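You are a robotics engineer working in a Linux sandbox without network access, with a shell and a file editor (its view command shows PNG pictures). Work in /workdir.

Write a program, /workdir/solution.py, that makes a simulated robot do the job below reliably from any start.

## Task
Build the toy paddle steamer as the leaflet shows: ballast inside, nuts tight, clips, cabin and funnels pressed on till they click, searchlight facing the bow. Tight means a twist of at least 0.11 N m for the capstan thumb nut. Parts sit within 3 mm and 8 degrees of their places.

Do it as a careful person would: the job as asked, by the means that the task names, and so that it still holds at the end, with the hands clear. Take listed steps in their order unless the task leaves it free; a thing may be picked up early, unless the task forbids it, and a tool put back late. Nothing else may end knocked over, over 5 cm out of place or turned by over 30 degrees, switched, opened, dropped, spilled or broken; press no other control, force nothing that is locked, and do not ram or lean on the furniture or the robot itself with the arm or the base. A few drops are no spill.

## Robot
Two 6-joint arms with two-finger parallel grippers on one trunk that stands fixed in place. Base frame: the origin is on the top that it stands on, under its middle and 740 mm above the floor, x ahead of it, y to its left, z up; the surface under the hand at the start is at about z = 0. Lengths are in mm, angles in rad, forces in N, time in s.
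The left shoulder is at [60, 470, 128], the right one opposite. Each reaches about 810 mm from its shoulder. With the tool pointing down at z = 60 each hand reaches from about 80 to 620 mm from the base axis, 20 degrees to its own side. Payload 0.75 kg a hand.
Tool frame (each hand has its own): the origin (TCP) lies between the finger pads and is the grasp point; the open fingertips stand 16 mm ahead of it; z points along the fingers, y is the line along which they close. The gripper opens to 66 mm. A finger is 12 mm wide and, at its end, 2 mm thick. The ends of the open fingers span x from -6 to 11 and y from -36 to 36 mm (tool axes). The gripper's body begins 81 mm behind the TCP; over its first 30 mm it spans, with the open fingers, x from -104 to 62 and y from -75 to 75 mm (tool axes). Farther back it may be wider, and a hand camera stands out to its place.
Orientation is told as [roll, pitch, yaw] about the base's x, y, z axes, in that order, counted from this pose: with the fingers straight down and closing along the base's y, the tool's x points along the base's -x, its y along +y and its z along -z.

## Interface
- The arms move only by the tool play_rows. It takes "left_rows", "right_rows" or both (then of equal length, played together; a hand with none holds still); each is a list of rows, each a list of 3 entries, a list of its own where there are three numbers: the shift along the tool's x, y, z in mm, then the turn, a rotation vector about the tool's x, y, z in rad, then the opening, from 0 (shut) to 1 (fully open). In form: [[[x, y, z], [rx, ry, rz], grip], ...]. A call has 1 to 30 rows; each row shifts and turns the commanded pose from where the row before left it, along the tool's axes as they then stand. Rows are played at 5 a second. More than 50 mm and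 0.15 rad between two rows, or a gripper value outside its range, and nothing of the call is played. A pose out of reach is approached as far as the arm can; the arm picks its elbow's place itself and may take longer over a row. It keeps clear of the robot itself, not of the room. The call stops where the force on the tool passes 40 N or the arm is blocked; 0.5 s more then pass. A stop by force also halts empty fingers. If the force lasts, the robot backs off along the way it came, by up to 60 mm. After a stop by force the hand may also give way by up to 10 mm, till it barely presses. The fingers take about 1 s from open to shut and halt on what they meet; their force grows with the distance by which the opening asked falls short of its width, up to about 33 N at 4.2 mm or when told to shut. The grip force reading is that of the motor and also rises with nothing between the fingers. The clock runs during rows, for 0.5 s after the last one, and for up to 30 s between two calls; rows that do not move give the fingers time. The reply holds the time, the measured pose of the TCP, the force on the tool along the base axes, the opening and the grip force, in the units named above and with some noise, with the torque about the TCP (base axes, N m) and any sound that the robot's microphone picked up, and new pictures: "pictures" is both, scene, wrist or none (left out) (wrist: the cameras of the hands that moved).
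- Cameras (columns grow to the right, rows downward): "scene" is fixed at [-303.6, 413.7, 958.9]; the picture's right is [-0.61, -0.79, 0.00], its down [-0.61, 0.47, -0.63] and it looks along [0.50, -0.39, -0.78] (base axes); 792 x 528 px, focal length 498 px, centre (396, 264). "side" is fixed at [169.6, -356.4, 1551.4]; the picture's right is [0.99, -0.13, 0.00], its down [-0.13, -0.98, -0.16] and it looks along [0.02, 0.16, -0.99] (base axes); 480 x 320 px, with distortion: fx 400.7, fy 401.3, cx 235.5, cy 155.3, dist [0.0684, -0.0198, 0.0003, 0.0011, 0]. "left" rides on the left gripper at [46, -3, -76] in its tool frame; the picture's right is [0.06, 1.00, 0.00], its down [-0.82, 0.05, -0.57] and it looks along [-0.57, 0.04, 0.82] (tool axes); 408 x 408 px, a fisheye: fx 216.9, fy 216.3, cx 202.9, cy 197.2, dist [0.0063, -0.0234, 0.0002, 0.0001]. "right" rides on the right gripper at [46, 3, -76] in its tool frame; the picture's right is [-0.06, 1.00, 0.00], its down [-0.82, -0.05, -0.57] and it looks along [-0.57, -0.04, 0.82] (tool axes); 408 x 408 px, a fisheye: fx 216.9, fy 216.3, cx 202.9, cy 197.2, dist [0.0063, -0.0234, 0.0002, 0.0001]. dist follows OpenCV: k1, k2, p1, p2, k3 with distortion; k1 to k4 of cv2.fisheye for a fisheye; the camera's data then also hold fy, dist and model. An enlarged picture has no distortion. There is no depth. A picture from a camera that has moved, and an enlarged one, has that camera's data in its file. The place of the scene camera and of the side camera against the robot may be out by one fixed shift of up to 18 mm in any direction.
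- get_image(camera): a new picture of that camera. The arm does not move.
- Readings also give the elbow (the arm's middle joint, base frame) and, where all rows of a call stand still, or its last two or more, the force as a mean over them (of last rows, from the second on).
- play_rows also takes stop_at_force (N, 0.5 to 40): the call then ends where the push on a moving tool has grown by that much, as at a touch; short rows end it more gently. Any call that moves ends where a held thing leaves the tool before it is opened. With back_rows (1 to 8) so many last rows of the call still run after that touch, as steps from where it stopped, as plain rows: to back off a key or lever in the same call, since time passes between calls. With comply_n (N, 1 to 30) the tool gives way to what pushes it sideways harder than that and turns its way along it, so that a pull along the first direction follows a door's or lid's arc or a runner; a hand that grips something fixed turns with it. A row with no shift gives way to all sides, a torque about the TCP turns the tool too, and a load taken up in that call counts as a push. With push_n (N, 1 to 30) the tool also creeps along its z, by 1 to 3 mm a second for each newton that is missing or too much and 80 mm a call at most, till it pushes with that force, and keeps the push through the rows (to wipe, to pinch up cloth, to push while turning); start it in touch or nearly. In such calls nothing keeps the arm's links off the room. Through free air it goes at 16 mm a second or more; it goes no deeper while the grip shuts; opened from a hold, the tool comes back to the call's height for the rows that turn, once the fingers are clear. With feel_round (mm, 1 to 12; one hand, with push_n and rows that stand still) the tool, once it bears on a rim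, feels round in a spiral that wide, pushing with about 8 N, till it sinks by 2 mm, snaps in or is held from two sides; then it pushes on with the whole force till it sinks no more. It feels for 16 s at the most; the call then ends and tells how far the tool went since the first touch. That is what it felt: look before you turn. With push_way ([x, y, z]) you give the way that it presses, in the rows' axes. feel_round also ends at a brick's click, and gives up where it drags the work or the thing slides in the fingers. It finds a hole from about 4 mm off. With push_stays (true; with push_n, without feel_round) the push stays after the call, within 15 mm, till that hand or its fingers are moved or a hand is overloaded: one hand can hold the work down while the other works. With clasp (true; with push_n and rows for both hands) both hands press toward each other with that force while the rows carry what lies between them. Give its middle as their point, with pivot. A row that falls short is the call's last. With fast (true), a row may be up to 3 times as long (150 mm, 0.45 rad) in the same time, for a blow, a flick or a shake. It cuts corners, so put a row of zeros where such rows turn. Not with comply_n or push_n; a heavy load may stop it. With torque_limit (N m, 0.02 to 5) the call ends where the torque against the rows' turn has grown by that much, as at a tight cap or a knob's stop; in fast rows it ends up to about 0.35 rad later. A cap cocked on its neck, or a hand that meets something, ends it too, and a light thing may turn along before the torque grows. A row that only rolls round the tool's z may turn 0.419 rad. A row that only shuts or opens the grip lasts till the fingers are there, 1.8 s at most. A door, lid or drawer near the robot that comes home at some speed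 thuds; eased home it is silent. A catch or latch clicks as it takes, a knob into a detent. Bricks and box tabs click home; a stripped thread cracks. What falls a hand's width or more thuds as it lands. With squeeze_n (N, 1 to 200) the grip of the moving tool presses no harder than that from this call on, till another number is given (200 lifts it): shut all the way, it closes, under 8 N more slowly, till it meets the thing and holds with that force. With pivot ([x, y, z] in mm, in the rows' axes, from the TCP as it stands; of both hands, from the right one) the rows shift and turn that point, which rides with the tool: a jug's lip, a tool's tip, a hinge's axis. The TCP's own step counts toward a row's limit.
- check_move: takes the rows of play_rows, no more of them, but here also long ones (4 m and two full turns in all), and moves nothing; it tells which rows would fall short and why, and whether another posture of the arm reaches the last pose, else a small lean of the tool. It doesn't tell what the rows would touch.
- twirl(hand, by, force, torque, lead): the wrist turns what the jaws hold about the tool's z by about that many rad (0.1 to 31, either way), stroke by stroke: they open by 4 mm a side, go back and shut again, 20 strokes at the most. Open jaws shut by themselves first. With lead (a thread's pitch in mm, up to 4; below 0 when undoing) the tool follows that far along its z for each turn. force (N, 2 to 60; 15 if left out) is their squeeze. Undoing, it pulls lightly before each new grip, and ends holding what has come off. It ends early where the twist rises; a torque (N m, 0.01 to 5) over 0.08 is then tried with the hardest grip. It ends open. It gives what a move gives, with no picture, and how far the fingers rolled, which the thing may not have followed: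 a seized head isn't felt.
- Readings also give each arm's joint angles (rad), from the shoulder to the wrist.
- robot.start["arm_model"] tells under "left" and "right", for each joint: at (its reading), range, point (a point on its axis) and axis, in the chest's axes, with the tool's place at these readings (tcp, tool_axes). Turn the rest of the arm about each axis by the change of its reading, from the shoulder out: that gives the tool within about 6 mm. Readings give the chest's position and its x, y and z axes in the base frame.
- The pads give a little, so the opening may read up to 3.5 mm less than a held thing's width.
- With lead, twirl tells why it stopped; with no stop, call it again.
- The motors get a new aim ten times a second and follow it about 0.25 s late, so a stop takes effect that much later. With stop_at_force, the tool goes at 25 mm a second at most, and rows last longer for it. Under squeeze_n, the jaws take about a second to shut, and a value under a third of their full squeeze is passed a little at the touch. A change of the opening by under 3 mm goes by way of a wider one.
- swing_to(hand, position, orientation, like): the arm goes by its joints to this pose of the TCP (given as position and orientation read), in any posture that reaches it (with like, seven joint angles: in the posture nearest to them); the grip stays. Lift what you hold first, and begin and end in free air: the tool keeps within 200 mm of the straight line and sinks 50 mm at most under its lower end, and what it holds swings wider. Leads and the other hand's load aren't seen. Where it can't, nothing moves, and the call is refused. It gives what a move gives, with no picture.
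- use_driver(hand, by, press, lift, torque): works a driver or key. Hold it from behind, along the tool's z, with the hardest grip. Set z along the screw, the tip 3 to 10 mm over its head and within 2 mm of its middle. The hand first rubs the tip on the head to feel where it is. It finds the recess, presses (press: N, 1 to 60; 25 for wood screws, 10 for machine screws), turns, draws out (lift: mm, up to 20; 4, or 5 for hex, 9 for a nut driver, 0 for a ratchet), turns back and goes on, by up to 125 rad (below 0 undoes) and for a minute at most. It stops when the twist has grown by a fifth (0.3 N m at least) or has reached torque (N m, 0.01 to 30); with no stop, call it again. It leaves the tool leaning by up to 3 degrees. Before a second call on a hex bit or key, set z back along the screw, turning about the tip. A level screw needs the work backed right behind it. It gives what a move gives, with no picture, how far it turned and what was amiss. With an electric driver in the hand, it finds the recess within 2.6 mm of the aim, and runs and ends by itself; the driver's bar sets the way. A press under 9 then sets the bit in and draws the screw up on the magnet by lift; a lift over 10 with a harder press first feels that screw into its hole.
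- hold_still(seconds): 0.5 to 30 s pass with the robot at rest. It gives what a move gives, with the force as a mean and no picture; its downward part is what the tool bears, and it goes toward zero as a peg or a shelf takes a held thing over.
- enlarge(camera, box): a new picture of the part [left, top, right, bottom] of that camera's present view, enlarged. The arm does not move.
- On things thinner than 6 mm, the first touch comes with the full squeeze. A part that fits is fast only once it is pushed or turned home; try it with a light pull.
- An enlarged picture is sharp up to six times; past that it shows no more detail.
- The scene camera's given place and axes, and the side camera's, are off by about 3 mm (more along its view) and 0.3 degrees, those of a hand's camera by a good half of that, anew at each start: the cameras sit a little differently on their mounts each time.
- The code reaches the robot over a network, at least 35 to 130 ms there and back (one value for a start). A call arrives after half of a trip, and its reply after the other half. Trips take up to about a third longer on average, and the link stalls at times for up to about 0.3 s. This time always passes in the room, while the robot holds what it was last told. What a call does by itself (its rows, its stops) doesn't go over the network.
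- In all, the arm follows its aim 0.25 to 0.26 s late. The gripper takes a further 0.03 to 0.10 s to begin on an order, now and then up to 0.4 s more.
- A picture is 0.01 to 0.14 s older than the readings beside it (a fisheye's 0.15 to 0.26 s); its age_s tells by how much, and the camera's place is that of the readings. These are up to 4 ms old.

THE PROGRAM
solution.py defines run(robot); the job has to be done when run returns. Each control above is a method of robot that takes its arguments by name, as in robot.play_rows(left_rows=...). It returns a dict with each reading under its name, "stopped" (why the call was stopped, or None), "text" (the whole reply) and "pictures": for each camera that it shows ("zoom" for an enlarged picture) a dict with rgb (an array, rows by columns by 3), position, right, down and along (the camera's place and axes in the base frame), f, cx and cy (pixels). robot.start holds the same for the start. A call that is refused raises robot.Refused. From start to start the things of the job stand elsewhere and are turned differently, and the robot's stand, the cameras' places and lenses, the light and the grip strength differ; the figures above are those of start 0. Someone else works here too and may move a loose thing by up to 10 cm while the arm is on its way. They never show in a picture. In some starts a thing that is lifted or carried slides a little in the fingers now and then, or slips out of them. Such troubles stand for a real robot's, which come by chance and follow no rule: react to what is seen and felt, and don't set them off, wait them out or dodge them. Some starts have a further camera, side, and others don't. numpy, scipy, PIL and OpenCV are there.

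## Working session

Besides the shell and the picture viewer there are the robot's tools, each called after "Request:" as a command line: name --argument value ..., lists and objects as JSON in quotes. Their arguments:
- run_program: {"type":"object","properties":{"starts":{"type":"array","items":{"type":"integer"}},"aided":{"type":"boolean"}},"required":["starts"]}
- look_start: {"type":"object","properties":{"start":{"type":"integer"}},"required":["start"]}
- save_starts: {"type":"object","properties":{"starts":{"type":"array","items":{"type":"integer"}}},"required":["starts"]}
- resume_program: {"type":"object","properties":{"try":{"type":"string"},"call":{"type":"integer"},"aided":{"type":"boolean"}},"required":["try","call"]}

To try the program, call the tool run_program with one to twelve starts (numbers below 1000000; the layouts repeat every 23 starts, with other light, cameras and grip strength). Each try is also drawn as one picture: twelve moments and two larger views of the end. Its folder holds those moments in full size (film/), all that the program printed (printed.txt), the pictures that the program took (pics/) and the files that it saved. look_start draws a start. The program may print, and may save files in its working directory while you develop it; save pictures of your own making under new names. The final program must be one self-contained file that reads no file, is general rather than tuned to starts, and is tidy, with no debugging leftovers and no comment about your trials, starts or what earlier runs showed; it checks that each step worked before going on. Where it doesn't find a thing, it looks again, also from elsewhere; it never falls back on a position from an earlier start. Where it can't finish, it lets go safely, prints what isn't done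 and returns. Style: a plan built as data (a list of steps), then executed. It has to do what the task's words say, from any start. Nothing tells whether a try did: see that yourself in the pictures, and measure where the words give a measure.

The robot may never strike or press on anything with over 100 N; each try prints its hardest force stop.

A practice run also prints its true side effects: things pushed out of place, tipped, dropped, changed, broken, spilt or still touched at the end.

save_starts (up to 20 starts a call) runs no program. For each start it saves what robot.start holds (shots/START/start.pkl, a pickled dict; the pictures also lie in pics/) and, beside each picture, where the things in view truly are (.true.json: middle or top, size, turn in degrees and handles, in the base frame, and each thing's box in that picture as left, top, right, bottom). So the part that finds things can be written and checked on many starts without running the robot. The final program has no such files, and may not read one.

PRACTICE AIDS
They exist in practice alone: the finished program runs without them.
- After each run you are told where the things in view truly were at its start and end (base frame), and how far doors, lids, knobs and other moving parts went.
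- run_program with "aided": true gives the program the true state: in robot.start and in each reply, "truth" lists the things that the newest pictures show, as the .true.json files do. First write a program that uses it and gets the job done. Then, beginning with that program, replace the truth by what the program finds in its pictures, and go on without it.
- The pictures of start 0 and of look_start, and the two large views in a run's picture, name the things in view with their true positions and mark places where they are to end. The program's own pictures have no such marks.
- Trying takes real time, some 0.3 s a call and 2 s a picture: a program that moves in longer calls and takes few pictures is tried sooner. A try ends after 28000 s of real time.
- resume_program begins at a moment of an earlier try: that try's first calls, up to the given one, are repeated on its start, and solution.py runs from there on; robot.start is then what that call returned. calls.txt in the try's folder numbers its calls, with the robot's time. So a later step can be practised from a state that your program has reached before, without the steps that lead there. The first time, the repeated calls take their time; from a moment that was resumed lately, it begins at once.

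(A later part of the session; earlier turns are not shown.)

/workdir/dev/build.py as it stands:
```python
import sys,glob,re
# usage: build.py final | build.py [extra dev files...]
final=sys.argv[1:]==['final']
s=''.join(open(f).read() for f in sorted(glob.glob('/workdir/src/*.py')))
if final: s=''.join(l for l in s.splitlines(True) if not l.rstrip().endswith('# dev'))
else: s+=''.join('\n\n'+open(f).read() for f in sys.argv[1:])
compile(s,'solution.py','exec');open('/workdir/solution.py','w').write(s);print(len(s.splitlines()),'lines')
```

```bash
cd /workdir && python3 dev/build.py final && sed -n 1,420p solution.py
```

```text
2521 lines
"""Builds the toy paddle steamer with two arms, steered by model-based vision."""
import collections
import copy
import itertools

import cv2
import numpy as np
from scipy.optimize import least_squares
from scipy.spatial.transform import Rotation

PI = np.pi
DEG = PI / 180
UP = np.array([0.0, 0.0, 1.0])
DOWNWARD = np.diag([-1.0, 1.0, -1.0])


# ---------------------------------------------------------------- poses (4 x 4, mm)

def pose(position=(0, 0, 0), axes=None):
    T = np.eye(4)
    T[:3, 3] = position
    if axes is not None:
        T[:3, :3] = axes
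    return T


def rot(vector):
    return Rotation.from_rotvec(vector).as_matrix()


def rotvec(axes):
    return Rotation.from_matrix(axes[:3, :3]).as_rotvec()


def at(x=0.0, y=0.0, z=0.0, yaw=0.0):
    return pose((x, y, z), rot([0, 0, yaw]))


def inv(T):
    return pose(-T[:3, :3].T @ T[:3, 3], T[:3, :3].T)


def apply(T, points):
    return np.asarray(points, float) @ T[:3, :3].T + T[:3, 3]


def yaw_of(T):
    return np.arctan2(T[1, 0] - T[0, 1], T[0, 0] + T[1, 1])


def wrap(angle, period=2 * PI):
    return (angle + period / 2) % period - period / 2


def norm(v):
    return np.linalg.norm(v, axis=-1)


def unit(v):
    return v / (norm(v)[..., None] + 1e-12)


def nudged(T, step):
    """T shifted and turned about its own origin, along the outer frame's axes."""
    return pose(T[:3, 3] + step[:3], rot(step[3:]) @ T[:3, :3])


def gap(A, B):
    """The step that takes pose A to pose B."""
    return np.r_[B[:3, 3] - A[:3, 3], rotvec(B[:3, :3] @ A[:3, :3].T)]


def lifted(T, height):
    return pose(T[:3, 3] + height * UP, T[:3, :3])


# ---------------------------------------------------------------- meshes

def circle(radius, n=24, x=0.0, y=0.0):
    a = np.arange(n) * 2 * PI / n
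    return np.c_[x + radius * np.cos(a), y + radius * np.sin(a)]


def rectangle(length, width, x=0.0, y=0.0):
    return np.array([[1, 1], [-1, 1], [-1, -1], [1, -1]]) * [length / 2, width / 2] + [x, y]


def rounded(length, width, radius, x=0.0):
    arc = np.arange(4) * PI / 6
    corners = rectangle(length - 2 * radius, width - 2 * radius, x)
    return np.concatenate([c + radius * np.c_[np.cos(arc + k * PI / 2), np.sin(arc + k * PI / 2)]
                           for k, c in enumerate(corners)])


def spoked(outlines, centre):
    """Convex outlines, each given corners on the same rays from a centre."""
    spokes = np.concatenate(outlines) - centre
    angles = np.unique(np.arctan2(spokes[:, 1], spokes[:, 0]).round(6))
    rays = np.c_[np.cos(angles), np.sin(angles)]
    result = []
    for outline in outlines:
        normals = (np.roll(outline, -1, axis=0) - outline)[:, ::-1] * [1, -1]
        reach = np.sum(normals * (outline - centre), axis=1) / np.maximum(rays @ normals.T, 1e-9)
        result.append(centre + rays * reach.min(axis=1, keepdims=True))
    return result


def loft(colour, *levels, place=None):
    """A surface through closed outlines (points, z): from below outwards, up, then inwards."""
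    loops = np.array([np.c_[outline, np.full(len(outline), z)] for outline, z in levels])
    colours = [colour] * (len(loops) - 1) if isinstance(colour, str) else list(colour)
    return (loops if place is None else apply(place, loops)), colours


def lathe(colour, profile, x=0.0, y=0.0, place=None, n=24):
    return loft(colour, *[(circle(r, n, x, y), z) for r, z in profile], place=place)


def prism(colour, outline, low, high, place=None):
    hub = np.tile(np.mean(outline, axis=0), (len(outline), 1))
    return loft(colour, (hub, low), (outline, low), (outline, high), (hub, high), place=place)


def block(colour, length, width, low, high, x=0.0, y=0.0, place=None):
    return prism(colour, rectangle(length, width, x, y), low, high, place)


def decal(colour, outline, place):
    return loft(colour, (outline, 0.02), (np.tile(np.mean(outline, axis=0), (len(outline), 1)), 0.02), place=place)


class Mesh:
    """Triangles (to hide and to paint), boxes (to keep clear of) and edge pieces (to match against pictures).

    The edges of the vague lofts are not matched; rounding is the radius of the others' edges.
    """

    def __init__(self, *lofts, vague=(), rounding=0.0):
        self.lofts, self.vague, self.rounding = lofts, vague, rounding
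        triangles, paint, edges = [], [], []
        self.boxes = np.array([(loops.min(axis=(0, 1)), loops.max(axis=(0, 1))) for loops, _ in (*lofts, *vague)])
        self.boxes = self.boxes[np.ptp(self.boxes, axis=1).min(axis=1) > 0.1]
        for number, (loops, colours) in enumerate((*lofts, *vague)):
            a, d = loops[:-1], loops[1:]
            b, c = np.roll(a, -1, axis=1), np.roll(d, -1, axis=1)
            normal = unit(np.cross(c - a, d - b))
            for corners in ((a, b, c), (a, c, d)):
                triangles.append(np.stack(corners, axis=2).reshape(-1, 3, 3))
                paint += [colour for colour in colours for _ in range(a.shape[1])]
            if number >= len(lofts):
                continue
            for k, ring in enumerate(loops):
                low, high = max(k - 1, 0), min(k, len(colours) - 1)
                marked = low == high or colours[low] != colours[high]
                edges.append((ring, np.roll(ring, -1, axis=0), normal[low], normal[high], marked))
            for k in range(len(colours)):
                edges.append((a[k], d[k], normal[k], np.roll(normal[k], 1, axis=0), False))
        triangles = np.concatenate(triangles)
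        normals = np.cross(triangles[:, 1] - triangles[:, 0], triangles[:, 2] - triangles[:, 0])
        solid = norm(normals) > 1e-6
        self.triangles, self.normals, self.paint = triangles[solid], unit(normals[solid]), np.array(paint)[solid]
        start, end, left, right = (np.concatenate([e[i] for e in edges]) for i in range(4))
        marked = np.concatenate([np.full(len(e[0]), e[4]) for e in edges])
        bend = np.sum(left * right, axis=1)
        faced = (norm(end - start) > 1e-6) & (norm(left) > 0.5) & (norm(right) > 0.5)
        keep = np.flatnonzero(faced & (marked | (bend < 0.99995)))
        pieces = np.ceil(norm(end - start)[keep] / 4).astype(int)
        self.source = index = np.repeat(keep, pieces)
        self.share = 1 / np.repeat(pieces, pieces)
        self.begin = np.concatenate([np.arange(n) / n for n in pieces])
        self.ends = start, end
        self.run = (end - start)[index] * self.share[:, None]
        self.start = start[index] + (end - start)[index] * self.begin[:, None]
        self.left, self.right, self.sharp = left[index], right[index], (marked | (bend < 0.72))[index]
        convex = (np.sum(np.cross(left, right) * (end - start), axis=1) < 0) & (bend < 0.72) & (bend > -0.5)
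        self.core = (-(left + right) / np.maximum(1 + bend, 0.5)[:, None] * convex[:, None])[index]
        self.points = np.unique(self.triangles.reshape(-1, 3).round(3), axis=0)
        self.middle = (self.points.min(axis=0) + self.points.max(axis=0)) / 2
        self.radius = norm(self.points - self.middle).max()
        area, chance = norm(normals[solid]), np.random.default_rng(0)
        face = chance.choice(len(area), 500, p=area / area.sum())
        self.spots = np.sum(self.triangles[face] * chance.dirichlet([1, 1, 1], 500)[..., None], axis=1)
        self.spot_normals, self.spot_paint = self.normals[face], self.paint[face]

    def hides(self, eye, points):
        """Which of the points (own frame) lie behind this body, seen from the eye."""
        rays = points - eye
        reach = norm(rays)
        rays = rays / reach[:, None]
        along = rays @ (self.middle - eye)
        near = np.flatnonzero((along ** 2 + self.radius ** 2 > np.sum((self.middle - eye) ** 2))
                              & (along - self.radius < reach))
        hidden = np.zeros(len(points), bool)
        if len(near):
            depth = np.sum((self.triangles[:, 0] - eye) * self.normals, axis=1)
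            front = depth < 0
            corners = self.triangles[front] - eye
            rays = rays[near]
            inside = np.ones((len(near), len(corners)), bool)
            for i in range(3):
                inside &= rays @ np.cross(corners[:, i], corners[:, i - 1]).T >= 0
            ray, face = np.nonzero(inside)
            slope = np.sum(rays[ray] * self.normals[front][face], axis=1)
            hidden[near[ray[depth[front][face] / np.minimum(slope, -1e-9) < reach[near][ray] - 0.6]]] = True
        return hidden


def joined(bodies):
    """One mesh of several posed ones."""
    return Mesh(*[(apply(T, loops), colours) for mesh, T in bodies for loops, colours in mesh.lofts],
                vague=[(apply(T, loops), colours) for mesh, T in bodies for loops, colours in mesh.vague])


# ---------------------------------------------------------------- the kit (mm; z up from the foot, x to the bow)

def boat_outline(stern, shoulder, bow, half):
    a = np.linspace(-PI / 2, PI / 2, 21)
    return np.r_[np.c_[shoulder + (bow - shoulder) * np.cos(a), half * np.sin(a)], [[stern, half], [stern, -half]]]


def peg(colour, radius, low, high, x=0.0, y=0.0, n=24):
    return lathe(colour, [(radius, low), (radius, high), (0, high)], x, y, n=n)


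def tube(colour, outer, inner, low, high, x=0.0, y=0.0, n=24):
    return lathe(colour, [(outer, low), (outer, high), (inner, high), (inner, low), (outer, low)], x, y, n=n)


def hull_mesh():
    outlines = boat_outline(-95.2, 79.5, 170, 55.1), boat_outline(-95.2, 78, 162, 52), rounded(134, 74, 4, 15.1)
    top, keel, well = spoked(outlines, [15.0, 0.0])
    hull = Mesh(loft("blue", (top, 40), (well, 40)),
                *[decal("blue", rectangle(74.8, 15.6, -132.6, y), at(z=31.3)) for y in (-47, 47)],
                *[block("blue", 5.4, 13.6, 31.3, 42.6, -135.5 + x, y) for x in (-7.4, 7.4) for y in (-47, 47)],
                *[peg("steel", 2.9, 40, 57.6, x, n=12) for x in (-68.2, 98.3)],
                vague=[*[block("blue", 74.8, 15.6, 0, 31.3, -132.6, y) for y in (-47, 47)],
                       loft("blue", (keel, 0), (top, 32), (top, 40)), loft("blue", (well, 40), (well, 7), (well * 0, 7))])
    walls = [(-95, -52, -55, 55), (-52, 82, 37, 55), (-52, 82, -55, -37), (82, 125, -55, 55), (125, 150, -47, 47), (150, 170, -34, 34)]
    hull.boxes = np.r_[hull.boxes[:-2], [[(x0, y0, 0), (x1, y1, 40)] for x0, x1, y0, y1 in walls], [[(-52, -37, 0), (82, 37, 7)]]]
    return hull


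def deck_mesh():
    outline = boat_outline(-127, 42.5, 127, 52.2)
    return Mesh(loft("tan", (outline, 4), (outline * 0, 4)), block("tan", 100, 46.5, 4, 15, -28.8),
                *[peg("tan", 5.5, 4, 15.8, -109, y) for y in (-35, 35)], tube("tan", 10, 6.6, 4, 21, 107),
                *[decal("any", circle(3.4, 16, x), at(z=4)) for x in (-107.2, 59.2)],
                vague=[loft("tan", (outline * 0, 0), (outline, 0), (outline, 4))], rounding=0.4)


def windows(count, pitch, length, height, z, half_width, yaw):
    wall = at(yaw=yaw) @ pose((0, half_width, z), rot([-PI / 2, 0, 0]))
    return [decal("glass", rectangle(length, height, (k - (count - 1) / 2) * pitch), wall) for k in range(count)]


def cabin_mesh():
    return Mesh(block("white", 107.7, 54.7, 0, 34), block("white", 29.5, 29.5, 34, 42, -28),
                *[peg("white", 5.5, 34, 46, 36, y) for y in (-17, 17)],
                *[w for yaw in (0, PI) for w in windows(6, 16.85, 11.2, 13.5, 20.5, 27.35, yaw)], rounding=1.2)


def wheel_mesh():
    axle = pose((0, 0, 29), rot([-PI / 2, 0, 0]))
    rims = [lathe("red", [(22, y), (29, y), (29, y + 3), (22, y + 3), (22, y)], place=axle, n=32) for y in (-23, 20)]
    return Mesh(*rims, *[lathe(colour, [(0, -y), (r, -y), (r, y), (0, y)], place=axle)
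                         for colour, r, y in (("red", 7, 37), ("steel", 4, 54))],
                vague=[lathe("red", [(0, -22), (27, -22), (27, 22), (0, 22)], place=axle)])


def crown_mesh():
    star = np.tile([1, 0.918, 0.88, 0.918], 8)[:, None] * circle(1, 32)
    return Mesh(loft("yellow", (circle(10.3, 32), 0), (circle(10.3, 32), 8.2), (12.8 * star, 13), (10.5 * star, 13),
                     (circle(6.6, 32), 9), (circle(6.6, 32), 0), (circle(10.3, 32), 0)))


def searchlight_mesh():
    lamp = lathe(["yellow"] * 5 + ["lens"], [(0, -10.5), (4.6, -10.5), (8.6, -5.3), (8.6, 8.2), (9.6, 8.2), (9.6, 10.6), (0, 10.6)],
                 place=pose((0, 0, 21), rot([0, PI / 2, 0])))
    return Mesh(lathe("yellow", [(0, 0), (10.5, 0), (10.5, 13.4), (0, 13.4)]), lamp)


def tray_mesh(*holders):
    levels = [(302, 272, 8, 0), (302, 272, 8, 9), (292, 262, 4, 9), (292, 262, 4, 4)]
    tray = Mesh(loft("grey", *[(rounded(*size), z) for *size, z in levels], (rounded(0, 0, 0), 4)), *holders, rounding=1.5)
    rims = [[(x - a, y - b, 0), (x + a, y + b, 10)]
            for x, y, a, b in ((148, 0, 5, 136), (-148, 0, 5, 136), (0, 133, 151, 5), (0, -133, 151, 5))]
    tray.boxes = np.r_[tray.boxes[1:], rims, [[(-150, -135, 0), (150, 135, 4)]]]
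    return tray


def leaflet_mesh():
    lean = pose(axes=rot([0, -60 * DEG, 0]))
    sheet = Mesh(decal("white", rectangle(305, 426, 152.5), lean))
    steps = np.linspace(0, 305, 13)[:, None] * lean[[0, 2], 0]
    sheet.boxes = np.array([[(x, -215, 0), (250, 215, z)] for x, z in zip(steps[:-1, 0], steps[1:, 1])])
    return sheet


def finger_mesh(side):
    levels = [(-32, 26, 3, 34, -80), (-29, 30, 3, 26, -50), (-24, 28, 3, 25, -40), (-22, 21.5, 2, 23, -37),
              (-2, 10.3, -1, 2.5, 17), (4, 4, 0, 0, 17)]
    return Mesh(loft("black", *[(rectangle(x1 - x0, y1 - y0, (x0 + x1) / 2, side * (y0 + y1) / 2), z)
                                for x0, x1, y0, y1, z in levels]))


def fingertip_mesh(side):
    """The outline of a fingertip as the hand's camera sees it."""
    corners = np.array([(14.68, 21.76, -20), (8.94, -0.18, 16.74), (-1.2, -0.27, 16.74), (-14.21, 3.35, -20)])
    corners = corners[::side] * [1, side, 1]
    hub = np.tile(corners.mean(axis=0), (4, 1))
    tip = Mesh(loft("black", (corners[:, :2], corners[:, 2]), (hub[:, :2], hub[:, 2])))
    tip.sharp &= tip.source < 3
    return tip


TORUS = np.arange(13) * PI / 6 - PI / 2
SQUARE = [rectangle(36, 36), rectangle(30, 30)]
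MESHES = {
    "hull": hull_mesh(),
    "deck": deck_mesh(),
    "cabin": cabin_mesh(),
    "paddle wheel": wheel_mesh(),
    "crown": crown_mesh(),
    "searchlight": searchlight_mesh(),
    "ballast": Mesh(block(["steel", "any", "steel"], 80, 30, 0, 16), rounding=1.5),
    "clip": Mesh(block("yellow", 28, 16, 12.4, 16), *[block("yellow", 3.2, 16, 0, 12.4, x) for x in (-12.4, 12.4)],
                 rounding=0.6),
    "life ring": Mesh(lathe("orange or white", np.c_[10.2 + 3.8 * np.cos(TORUS), 3.8 + 3.8 * np.sin(TORUS)], n=32)),
    "nut": Mesh(lathe("black", [(0, 0), (8.7, 0), (8.7, 15), (12, 15), (12, 25), (6, 26.5), (0, 27)])),
    "funnel": Mesh(lathe(["black", "black", "red", "black", "black", "black", "black"],
                         [(0, 0), (9, 0), (9, 46), (9, 56), (9, 66), (5.8, 66), (5.8, 75), (0, 75)])),
    "wheelhouse": Mesh(loft("white", (SQUARE[0], 0), (SQUARE[0], 28), (SQUARE[1], 28), (SQUARE[1], 0), (SQUARE[0], 0)),
                       *[w for k in range(4) for w in windows(2, 15.5, 11, 11, 17, 18, k * PI / 2)], rounding=0.8),
    "roof": Mesh(block("red", 29, 29, 0, 6), block("red", 44, 44, 6, 11), peg("red", 7, 11, 21), rounding=1.2),
    "mast": Mesh(lathe("brown", [(0, 0), (6, 0), (6, 50), (4, 50), (4, 82), (2.5, 82), (2.5, 104), (0, 104)])),
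    "basket": Mesh(lathe("green", [(4.5, 0), (13, 0), (13, 14), (11.2, 14), (11.2, 3.3), (4.5, 3.3), (4.5, 0)], n=32)),
    "pennant": Mesh(tube("red", 6, 3, 0, 17.6), prism("red", np.array([[-5.8, 2.4], [-5.8, 16.5], [-29, 9.7]]), -0.6, 0.6,
                                                       place=pose(axes=rot([PI / 2, 0, 0])))),
    "hull tray": tray_mesh(*[block("grey", 40, 3, 4, 9, -62, y) for y in (60, 101)],
                           *[peg("grey", 2.5, 4, 12, -60, y, n=12) for y in (-18, -88)]),
    "fittings tray": tray_mesh(*[peg("grey", r, 4, z, x, y, n=16) for x, y, r, z in (
        (-35, 96, 8.5, 16), (-35, 32, 8.5, 16), (-35, -32, 7, 14), (-35, -96, 4, 14), (-105, -96, 2.5, 18),
        (-105, 96, 9, 11), (-105, 32, 9, 11), (35, -96, 10, 17))]),
    "leaflet": leaflet_mesh(),
}
POLE = Mesh(peg("black", 54, 0, 100, n=12), block("black", 170, 180, 630, 770, -115),
            lathe("black", [(28, 0), (28, 660), (0, 660)], place=pose((0, 0, 50), rot([0, -15 * DEG, 0])), n=12))
LINKS = [Mesh(peg("black", 115, -128, -100, n=12), peg("black", 85, -100, 50, n=12)), Mesh(block("black", 125, 125, -30, 330, -25)),
         Mesh(block("black", 95, 115, -30, 340)), Mesh(block("black", 190, 165, -230, -72, -18), block("black", 70, 140, -72, 20))]
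FINGERS = finger_mesh(1), finger_mesh(-1)
FINGERTIPS = fingertip_mesh(1), fingertip_mesh(-1)
FINGER_LENGTH = 16.7
BOW_HOLE, CLIP_LINE = 59.2, -174.5   # along the deck
ROUND_HOLE = Mesh(tube("tan", 30, 3.55, 0, 4))
PEEPHOLE = Mesh(tube("tan", 30, 3.25, 0, 4))
FLAG = np.array([(-x, 0, 9.6 + share * (29 - x) * 0.26) for x in np.arange(8, 28, 1.0) for share in (-0.9, 0, 0.9)])
STUD_TIP = Mesh(lathe("steel", [(2.9, -14), (2.9, -1.1), (1.85, 0), (0, 0)]))


class Kind:
    """How a kind of thing is told and gripped.

    order is that of its symmetry about z (0 if round). The jaws close over its width, along its y turned by
    each of the yaws; they touch it at the height, that deep behind the fingertips. Spare grips, as widths by
    yaw, serve only to get it out of a cramped place.
    """

    def __init__(self, paint, order, width=0.0, height=0.0, deep=5.0, yaws=(0, 180), count=1, perch=0.0, spare=()):
        self.paint, self.order, self.count, self.perch = paint, order, count, perch
        self.width, self.height, self.deep = width, height, deep
        grips = {**dict.fromkeys(yaws, width), **dict(spare)}
        self.yaws, self.widths = np.array(list(grips)) * DEG, list(grips.values())
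        self.spare = np.arange(len(grips)) >= len(yaws)


ANY, SQUARELY = range(0, 360, 15), (0, 90, 180, 270)
KINDS = {
    "hull": Kind("blue", 1),
    "leaflet": Kind("white", 1),
    "hull tray": Kind("grey", 1),
    "fittings tray": Kind("grey", 1),
    "deck": Kind("tan", 1, 46.5, 10.5, 4.5),
    "cabin": Kind("white", 1, 54.7, 24, 8),
    "paddle wheel": Kind("red", 2, 46, 52, 8),
    "funnel": Kind("red or black", 0, 18, 50, 8, ANY, count=2),
    "wheelhouse": Kind("white", 4, 36, 21, 6, SQUARELY),
    "roof": Kind("red", 4, 44, 9, 4.5, SQUARELY),
    "ballast": Kind("steel", 2, 30, 12, 5),
    "mast": Kind("brown", 0, 12, 42, 7, ANY),
    "searchlight": Kind("yellow", 1, 21, 10, 5, SQUARELY),
    "clip": Kind("yellow", 2, 28, 11, 5, (90, 270), count=2, spare={0: 16, 180: 16}),
    "crown": Kind("yellow", 8, 25, 11, 6, range(0, 360, 45), count=2),
    "nut": Kind("black", 0, 24, 20, 7, ANY, count=2),
    "basket": Kind("green", 0, 26, 9, 5, ANY),
    "life ring": Kind("orange", 0, 28, 3.8, 3.8, ANY, count=2, perch=7.0),
    "pennant": Kind("red", 1, 12, 12, 5, spare=dict.fromkeys((-35, 35, 145, 215), 12)),
}
PARTS = [name for name, kind in KINDS.items() if kind.width]


# ---------------------------------------------------------------- pictures and model fitting

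TABLE = np.stack(np.meshgrid(np.arange(-120.0, 730, 5), np.arange(-700.0, 701, 5), [0.0], indexing="ij"), axis=-1)[:, :, 0]
PAINTS = {   # ranges of View.colours, counted from the table's wood
    "wood": [(-0.5, 0.3), (-0.04, 0.07), (-0.12, 0.06)],
    "tan": [(-0.3, 0.45), (-0.09, 0.05), (-0.22, 0.06)],
    "grey": [(-0.6, 0.15), (-0.19, -0.09), (0.17, 0.33)],
    "white": [(-0.45, 1.0), (-0.18, -0.05), (0.12, 0.32)],
    "steel": [(-0.9, 0.7), (-0.19, 0.0), (0.06, 0.32)],
    "lens": [(-0.5, 1.0), (-0.2, 0.0), (-0.15, 0.32)],
    "glass": [(-0.5, 0.6), (-0.5, -0.18), (0.25, 0.6)],
    "black": [(-4.0, -0.42), (-0.22, 0.03), (-0.02, 0.4)],
    "any": [(-4.0, 0.3), (-0.5, 0.2), (-0.4, 0.7)],
    "blue": [(-2.0, 0.4), (-1.0, -0.2), (0.36, 1.2)],
    "red": [(-2.0, 0.2), (0.28, 2.0), (-0.15, 0.4)],
    "orange": [(-0.8, 0.4), (0.18, 0.7), (-1.2, -0.14)],
    "brown": [(-1.3, -0.3), (0.07, 0.4), (-0.4, 0.06)],
    "yellow": [(-1.2, 0.4), (-0.1, 0.16), (-2.5, -0.3)],
    "green": [(-2.0, 0.1), (-1.5, -0.25), (-0.6, 0.05)],
}
```

```bash
cd /workdir && sed -n 420,800p solution.py
```

```text
}


class View:
    """A picture, its lens, and the camera's pose T."""

    def __init__(self, picture, wood=None):
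        self.rgb, self.wood = np.asarray(picture["rgb"])[..., :3], wood
        axes = np.array([picture["right"], picture["down"], picture["along"]], float).T
        self.T = pose(picture["position"], Rotation.from_matrix(axes).as_matrix())
        self.focal = np.array([picture["f"], picture.get("fy", picture["f"])])
        self.centre = np.array([picture["cx"], picture["cy"]]) - 0.5
        self.model = picture.get("model")
        self.dist = picture.get("dist")
        self.size = np.array(self.rgb.shape[1::-1])
        self.cache = {}

    def lens(self, X):
        """Pixels of points given in the camera's frame."""
        if self.model == "fisheye":
            r = np.hypot(X[..., 0], X[..., 1]) + 1e-9
            angle = np.minimum(np.arctan2(r, X[..., 2]), 1.5)
            bent = angle * (1 + sum(k * angle ** (2 * i + 2) for i, k in enumerate(self.dist)))
            flat = X[..., :2] * (bent / r)[..., None]
        else:
            flat = X[..., :2] / np.maximum(X[..., 2:], 1e-3)
            if self.model:
                r2 = np.minimum(np.sum(flat ** 2, axis=-1, keepdims=True), 1.0)
                flat = flat * (1 + self.dist[0] * r2 + self.dist[1] * r2 ** 2)
        return flat * self.focal + self.centre

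    def project(self, points):
        return self.lens(apply(inv(self.T), points))

    def rays(self, pixels):
        pixels = np.asarray(pixels, float)
        flat = (pixels - self.centre) / self.focal
        for _ in range(6):
            if self.model == "fisheye":
                angle = norm(flat)[..., None]
                X = np.concatenate([unit(flat) * np.sin(angle), np.cos(angle)], axis=-1)
            else:
                X = np.concatenate([flat, np.ones_like(flat[..., :1])], axis=-1)
            flat = flat + (pixels - self.lens(X)) / self.focal
        return unit(X) @ self.T[:3, :3].T

    def on_level(self, pixels, z):
        rays = self.rays(pixels)
        return self.T[:3, 3] + rays * ((z - self.T[2, 3]) / np.minimum(rays[..., 2:], -1e-3))

    def shows(self, pixels, margin=3):
        inside = np.all((pixels >= margin) & (pixels <= self.size - 1 - margin), axis=-1)
        return inside & (norm((pixels - self.centre) / self.focal) < 1.0) if self.model == "fisheye" else inside

    def scale(self, point):
        """Pixels per mm at a point."""
        X = apply(inv(self.T), point)
        return self.focal[0] / max(norm(X) if self.model == "fisheye" else X[2], 1.0)

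    def box(self, points, margin):
        """The part of this picture to enlarge so as to see some points, with a margin in mm."""
        pixels = self.project(points)
        low, high = pixels.min(axis=0), pixels.max(axis=0)
        share = np.max((high - low + 2 * margin * self.scale(np.mean(points, axis=0))) / self.size)
        half = np.clip(share, 1 / 6, 1) * self.size / 2
        middle = np.clip((low + high) / 2, half, self.size - half)
        return [int(round(v)) for v in np.r_[middle - half, middle + half]]

    def crop(self, point, radius):
        """The part of this view within a radius (mm) of a point."""
        middle, half = self.project(point), 1.15 * radius * self.scale(point) + 4
        low = np.clip(middle - half, 0, self.size - 16).astype(int)
        high = np.clip(middle + half, low + 16, self.size).astype(int)
        part = copy.copy(self)
        part.rgb, part.centre, part.size, part.cache = self.rgb[low[1]:high[1], low[0]:high[0]], self.centre - low, high - low, {}
        return part

    def shrunk(self, factor):
        if factor < 1.2:
            return self
        small = copy.copy(self)
        small.size, small.cache = np.maximum(np.round(self.size / factor).astype(int), 8), {}
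        small.rgb = cv2.resize(self.rgb, tuple(small.size.tolist()), interpolation=cv2.INTER_AREA)
        ratio = small.size / self.size
        small.focal, small.centre = self.focal * ratio, (self.centre + 0.5) * ratio - 0.5
        return small

    def mixed(self, name, floor, mixture):
        if name not in self.cache:
            logs = np.log(cv2.GaussianBlur(self.rgb.astype(np.float32), (0, 0), 0.7) + floor)
            self.cache[name] = logs @ np.array(mixture, np.float32)
        return self.cache[name]

    @property
    def tones(self):
        """Log brightness and two colour contrasts for edges; colour weighs more, since shadows have none."""
        return self.mixed("tones", 25, [[0.33, 1.2, -0.6], [0.34, -1.2, -0.6], [0.33, 0, 1.2]])

    @property
    def colours(self):
        """Log brightness, log red over green, log blue over green."""
        return self.mixed("colours", 4, [[0.33, 1, 0], [0.34, -1, -1], [0.33, 0, 1]])

    def paint(self, name):
        """How well each pixel fits a paint, or either of two, from 0 to 1."""
        if " or " in name:
            return np.maximum(*map(self.paint, name.split(" or ")))
        if name not in self.cache:
            low, high = np.float32(np.transpose(PAINTS[name]) + self.wood)
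            off = np.maximum(np.maximum(low - self.colours, self.colours - high), 0)
            self.cache[name] = np.exp(-(off ** 2) @ np.float32([50, 500, 250]))
        return self.cache[name]

    def balance(self):
        """Take the table's wood, the warmest of what is bright there, as the colour reference of this camera."""
        small = self.shrunk(self.size[0] / 400)
        points = TABLE[TABLE[..., 0] >= 0][::7]
        pixels = small.project(points[norm(points - self.T[:3, 3]) < 2 * self.T[2, 3]])
        colours = sample(small.colours, pixels[small.shows(pixels)])
        colours = colours[colours[:, 0] > np.percentile(colours[:, 0], 90) - 0.55]
        warmth = colours[:, 1] - colours[:, 2]
        self.wood = np.median(colours[warmth > np.percentile(warmth, 92) - 0.12], axis=0)
        return self.wood


def sample(image, pixels):
    count = pixels.size // 2
    rows = np.resize(pixels.astype(np.float32), (count // 256 + 1, 256, 2))
    values = cv2.remap(image, rows[..., 0], rows[..., 1], cv2.INTER_LINEAR, borderMode=cv2.BORDER_REPLICATE)
    return values.reshape((-1,) + image.shape[2:])[:count].reshape(pixels.shape[:-1] + image.shape[2:])


class Outline:
    """Points on the edges of posed bodies that a view can see, with their pixels and normals."""

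    def __init__(self, view, bodies, screens=(), count=350):
        eye = view.T[:3, 3]
        start, run, piece, dent, rounding = [], [], [], [], []
        for mesh, T in bodies:
            sight = apply(inv(T), eye) - mesh.start
            left, right = np.sum(sight * mesh.left, axis=1) > 0, np.sum(sight * mesh.right, axis=1) > 0
            drawn = np.flatnonzero((left != right) | (mesh.sharp & left))
            start.append(apply(T, mesh.start[drawn]))
            run.append(mesh.run[drawn] @ T[:3, :3].T)
            piece.append(drawn)
            core = mesh.core[drawn]
            flank = unit(np.cross(sight[drawn], mesh.run[drawn]))
            flank *= -np.sign(np.sum(flank * core, axis=1))[:, None]
            dent.append((core + np.where((left != right)[drawn, None], flank, -unit(core))) @ T[:3, :3].T)
            rounding.append(np.full((len(drawn), 1), mesh.rounding))
        start, run, piece, dent, rounding = (np.concatenate(v) for v in (start, run, piece, dent, rounding))
        a, b = view.project(start), view.project(start + run)
        length = norm(b - a) * (view.shows(a, -20) & view.shows(b, -20))
        total = np.r_[0, np.cumsum(length)]
        self.spacing = max(total[-1] / count, 2.0)
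        marks = np.arange(self.spacing / 2, total[-1], self.spacing)
        i = np.searchsorted(total, marks) - 1
        part = (marks - total[i]) / length[i]
        points = start[i] + run[i] * part[:, None]
        rounded = points + dent[i] * rounding[i]
        pixels = view.project(rounded)
        seen = view.shows(pixels)
        for mesh, T in list(screens) + list(bodies):
            back = inv(T)
            seen[seen] = ~mesh.hides(apply(back, eye), apply(back, points[seen]))
        self.points, self.pixels = rounded[seen], pixels[seen]
        self.piece, self.part, self.dent = piece[i][seen], part[seen], dent[i][seen]
        self.along = unit(b - a)[i][seen]
        self.normals = self.along[:, ::-1] * [1, -1]

    def sides(self):
        """Which of eight ways each point faces, away from the middle."""
        outward = self.normals * np.sign(np.sum(self.normals * (self.pixels - self.pixels.mean(axis=0)), axis=1))[:, None]
        return np.round(np.arctan2(outward[:, 1], outward[:, 0]) * 4 / PI).astype(int) % 8

    def contrasts(self, view, reach):
        """Offsets along each normal, and strengths, of the picture's strongest edges there."""
        steps = np.arange(-reach - 2, reach + 3)
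        line = self.pixels[:, None] + self.normals[:, None] * steps[None, :, None]
        tones = sum(sample(view.tones, line + self.along[:, None] * k) for k in (-1.5, 0, 1.5)) / 3
        slope = norm(tones[:, 2:] - tones[:, :-2])
        before, here, after = slope[:, :-2], slope[:, 1:-1], slope[:, 2:]
        peak = here * ((here >= before) & (here > after))
        offset = steps[2:-2] + 0.5 * (before - after) / np.minimum(before - 2 * here + after, -1e-6)
        best = np.argsort(-peak, axis=1)[:, :4]
        return np.take_along_axis(offset, best, 1), np.take_along_axis(peak, best, 1)


def edge_weight(strength):
    return strength ** 2 / (strength ** 2 + 0.07 ** 2)


def pull(offsets, strengths, moved, blur):
    """Softly match each outline point to its edges: where it is drawn to, and how firmly."""
    like = edge_weight(strengths) * np.sqrt(strengths / (strengths.max(axis=1, keepdims=True) + 1e-9))
    like = like * np.exp(-0.5 * np.minimum(((offsets - moved[:, None]) / blur) ** 2, 60))
    total = like.sum(axis=1)
    return np.sum(like * offsets, axis=1) / (total + 1e-12), total / (total + 0.25)


def motion_rows(view, outline, origin):
    """How far each outline point moves along its normal per step of its body about the origin."""
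    grad = np.stack([np.sum((view.project(outline.points + 0.01 * e) - outline.pixels) * outline.normals, axis=1)
                     for e in np.eye(3)], axis=1) / 0.01
    return np.c_[grad, np.cross(outline.points - origin, grad)]


def firmness(xy, z, tilt, yaw):
    """Information matrix for these standard deviations (mm and degrees)."""
    return np.diag(1 / np.array([xy, xy, z, tilt * DEG, tilt * DEG, yaw * DEG]) ** 2)


def firmness_in(frame, origin, spreads):
    """Information about a body's origin, from standard deviations (mm and degrees) in another frame."""
    A = np.kron(np.eye(2), frame[:3, :3].T)
    A[:3, 3:] = frame[:3, :3].T @ np.cross(np.eye(3), frame[:3, 3] - origin).T
    A /= (np.array(spreads) * [1, 1, 1, DEG, DEG, DEG])[:, None]
    return A.T @ A


class Fit:
    """A body's pose T from the edges in some views, with its information.

    support is the share of the outline that the pictures bear out; all_round weighs each of its sides alike.
    """

    def __init__(self, views, bodies, T, belief, prior=None, screens=(), reach=(3.0, 1.5, 0.8), count=350):
        prior = T if prior is None else prior
        self.support, self.all_round, self.seen, self.information = 0.0, 0.0, 0, np.zeros((6, 6))
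        for width in reach:
            parts, sides = [], []
            for view in views:
                outline = Outline(view, [(mesh, T @ local) for mesh, local in bodies], screens, count)
                if len(outline.points) >= 8:
                    scale = view.scale(outline.points[np.argmin(norm(outline.points - view.T[:3, 3]))])
                    pixels = int(np.clip(np.ceil(width * scale), 3, 30))
                    parts.append((motion_rows(view, outline, T[:3, 3]), *outline.contrasts(view, pixels), pixels,
                                  np.hypot(0.35, 0.15 * scale), min(outline.spacing / 12, 1.0)))
                    sides.append(outline.sides())
            if not parts:
                break
            step, away = np.zeros(6), gap(T, prior)
            for share in (0.5, 0.4, 0.3, 0.25, 0.2, 0.2):
                H, g, matches = np.zeros((6, 6)), np.zeros(6), []
                for J, offsets, strengths, pixels, noise, worth in parts:
                    aim, weight = pull(offsets, strengths, J @ step, max(share * pixels, 2 * noise))
                    matches.append(weight)
                    weight = weight * worth / noise ** 2
                    H += J.T @ (J * weight[:, None])
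                    g += J.T @ (weight * aim)
                step = np.linalg.solve(H + belief, g + belief @ away)
            T = nudged(T, step)
            matches = np.concatenate(matches)
            self.support, self.seen, self.information = float(matches.mean() / 0.8), len(matches), H
            sides = np.concatenate(sides)
            shares = [matches[sides == side] for side in range(8)]
            self.all_round = float(np.mean([share.mean() for share in shares if len(share) > 0.02 * len(sides)]) / 0.8)
        self.T = T


def alone(mesh):
    return [(mesh, np.eye(4))]


def edge_maps(view):
    """Edge strength in eight directions."""
    if "edges" not in view.cache:
        gx, gy = (cv2.Sobel(view.tones, cv2.CV_32F, *order) / 4 for order in ((1, 0), (0, 1)))
        xx, xy, yy = (np.sum(a * b, axis=2) for a, b in ((gx, gx), (gx, gy), (gy, gy)))
        view.cache["edges"] = maps = []
        for c, s in np.float32(circle(1, 16)[:8]):
            facing = np.maximum(c * c * xx + 2 * c * s * xy + s * s * yy, 0)
            maps.append(cv2.GaussianBlur(edge_weight(np.sqrt(facing)) * (facing / (xx + yy + 1e-9)) ** 3, (0, 0), 0.7))
    return view.cache["edges"]


def facing_spots(view, mesh, T, count):
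    """Points on a body's faces that are turned to the camera, with their paints."""
    sight = unit(apply(inv(T), view.T[:3, 3]) - mesh.spots)
    chosen = np.flatnonzero(np.sum(sight * mesh.spot_normals, axis=1) > np.linspace(0, 7, len(sight)) % 1)[:count]
    return apply(T, mesh.spots[chosen]), mesh.spot_paint[chosen]


def in_sight(view, points, screens):
    seen = view.shows(view.project(points), 1)
    for mesh, T in screens:
        back = inv(T)
        seen[seen] = ~mesh.hides(apply(back, view.T[:3, 3]), apply(back, points[seen]))
    return seen


def paint_match(view, mesh, T, screens=()):
    """How well the picture shows the body's paints, and which share of the body is in sight."""
    points, paints = facing_spots(view, mesh, T, 80)
    seen = in_sight(view, points, screens)
    if not seen.any():
        return 0.0, 0.0
    pixels, paints = view.project(points[seen]), paints[seen]
    total = sum(sample(view.paint(name), pixels[paints == name]).sum() for name in set(paints))
    return float(total / len(pixels)), float(seen.mean())


def flag_turned(view, T, screens, span):
    """The pennant's pose T, turned about its tube by up to span degrees to where the picture shows its flag."""
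    turns = np.arange(-span, span + 1) * DEG
    points = np.array([apply(T @ at(yaw=turn), FLAG) for turn in turns])
    tube = Mesh(peg("red", 6.5, 0, 18))
    seen = in_sight(view, points.reshape(-1, 3), list(screens) + [(tube, T)]).reshape(len(turns), -1)
    red = np.mean(seen * (sample(view.paint("red"), view.project(points)) - 0.4), axis=1)
    return T @ at(yaw=turns[np.argmax(np.convolve(red, [1, 2, 3, 2, 1], "same") - 0.5 * np.abs(turns))])


def spill(view, mesh, T, paint):
    """How much of the picture just outside the body has this paint too."""
    pixels = view.project(apply(T, mesh.points))
    ways = circle(1, 32)
    halo = pixels[np.argmax(pixels @ ways.T, axis=0)] + ways * 3 * view.scale(T[:3, 3])
    return float(sample(view.paint(paint), (halo + np.roll(halo, 1, axis=0)) / 2).mean())


def slide(view, mesh, poses, radius, peaks=1, rivals=1):
    """Slide poses level by up to radius (mm). For each peak of edge and paint match, the best (score, pose)."""
    middle, grain = apply(poses[0], mesh.middle), max(mesh.radius / 25, 0.8)
    view = view.crop(middle, radius + mesh.radius).shrunk(grain * view.scale(middle))
    r = int(min(radius * view.scale(middle), 100)) + 1
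    maps = dict(enumerate(edge_maps(view)), **{name: view.paint(name) for name in set(mesh.spot_paint)})
    maps = {key: np.pad(image, 2 * r) for key, image in maps.items()}

    def mean_shifted(keys, pixels):
        inside = view.shows(pixels, -r)
        cells = np.round(pixels[inside]).astype(int) + r
        return sum((maps[key][v:v + 2 * r + 1, u:u + 2 * r + 1] for key, (u, v) in zip(keys[inside], cells)),
                   np.zeros((2 * r + 1, 2 * r + 1), np.float32)) / max(len(cells), 0.6 * len(pixels), 8)

    wide = copy.copy(view)
    wide.centre, wide.size = view.centre + r, view.size + 2 * r
    scores = []
    for T in poses:
        outline = Outline(wide, [(mesh, T)], count=120)
        bins = np.round(np.arctan2(outline.normals[:, 1], outline.normals[:, 0]) * 8 / PI).astype(int) % 8
        points, paints = facing_spots(view, mesh, T, 40)
        scores.append(mean_shifted(bins, outline.pixels - r) * (0.2 + 0.8 * mean_shifted(paints, view.project(points))))
    scores, found = np.array(scores), []
    near = int(min(0.5 * mesh.radius, 30) * view.scale(middle)) + 1
    for _ in range(peaks):
        v, u = np.unravel_index(np.argmax(scores.max(axis=0)), scores.shape[1:])
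        low = np.maximum([v - near, u - near], 0)
        patch, rank = scores[:, low[0]:v + near + 1, low[1]:u + near + 1], []
        best = patch.max(axis=(1, 2))
        tops = np.flatnonzero((best >= np.roll(best, 1)) & (best >= np.roll(best, -1)))
        for k in tops[np.argsort(-best[tops])][:rivals]:
            moved = (low + np.unravel_index(np.argmax(patch[k]), patch[k].shape))[::-1] - r
            centre = apply(poses[k], mesh.middle)
            shift = view.on_level(view.project(centre) + moved, centre[2]) - centre
            rank.append((float(best[k]), pose(poses[k][:3, 3] + shift, poses[k][:3, :3])))
        found.append(rank)
        patch[:] = 0
    return found


# ---------------------------------------------------------------- arms

STIFFNESS = np.array([160.0, 200.0, 400.0, 58.0, 145.0, 14.0]) * 1000   # N mm per rad, joint by joint
SLACK = np.array([1.8, 16.0, 6.0, 1.5, 2.2, 2.0]) / 1000                # half of each joint's friction band, rad
OFFSET_SPREAD = np.array([1.0, 2.0, 2.0, 3.0, 3.0, 3.0]) * DEG          # how far the joints may be from their readings
FULL_OPENING = 66.0
BEARING = 14.0   # N of upward force that friction alone does not show


class Trouble(Exception):
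    """A step cannot go on as planned."""


class NoWay(Trouble):
    """The arm has not moved, as it finds no clear way."""


class Balked(Trouble):
    """The hand does not get to where it is sent."""
```

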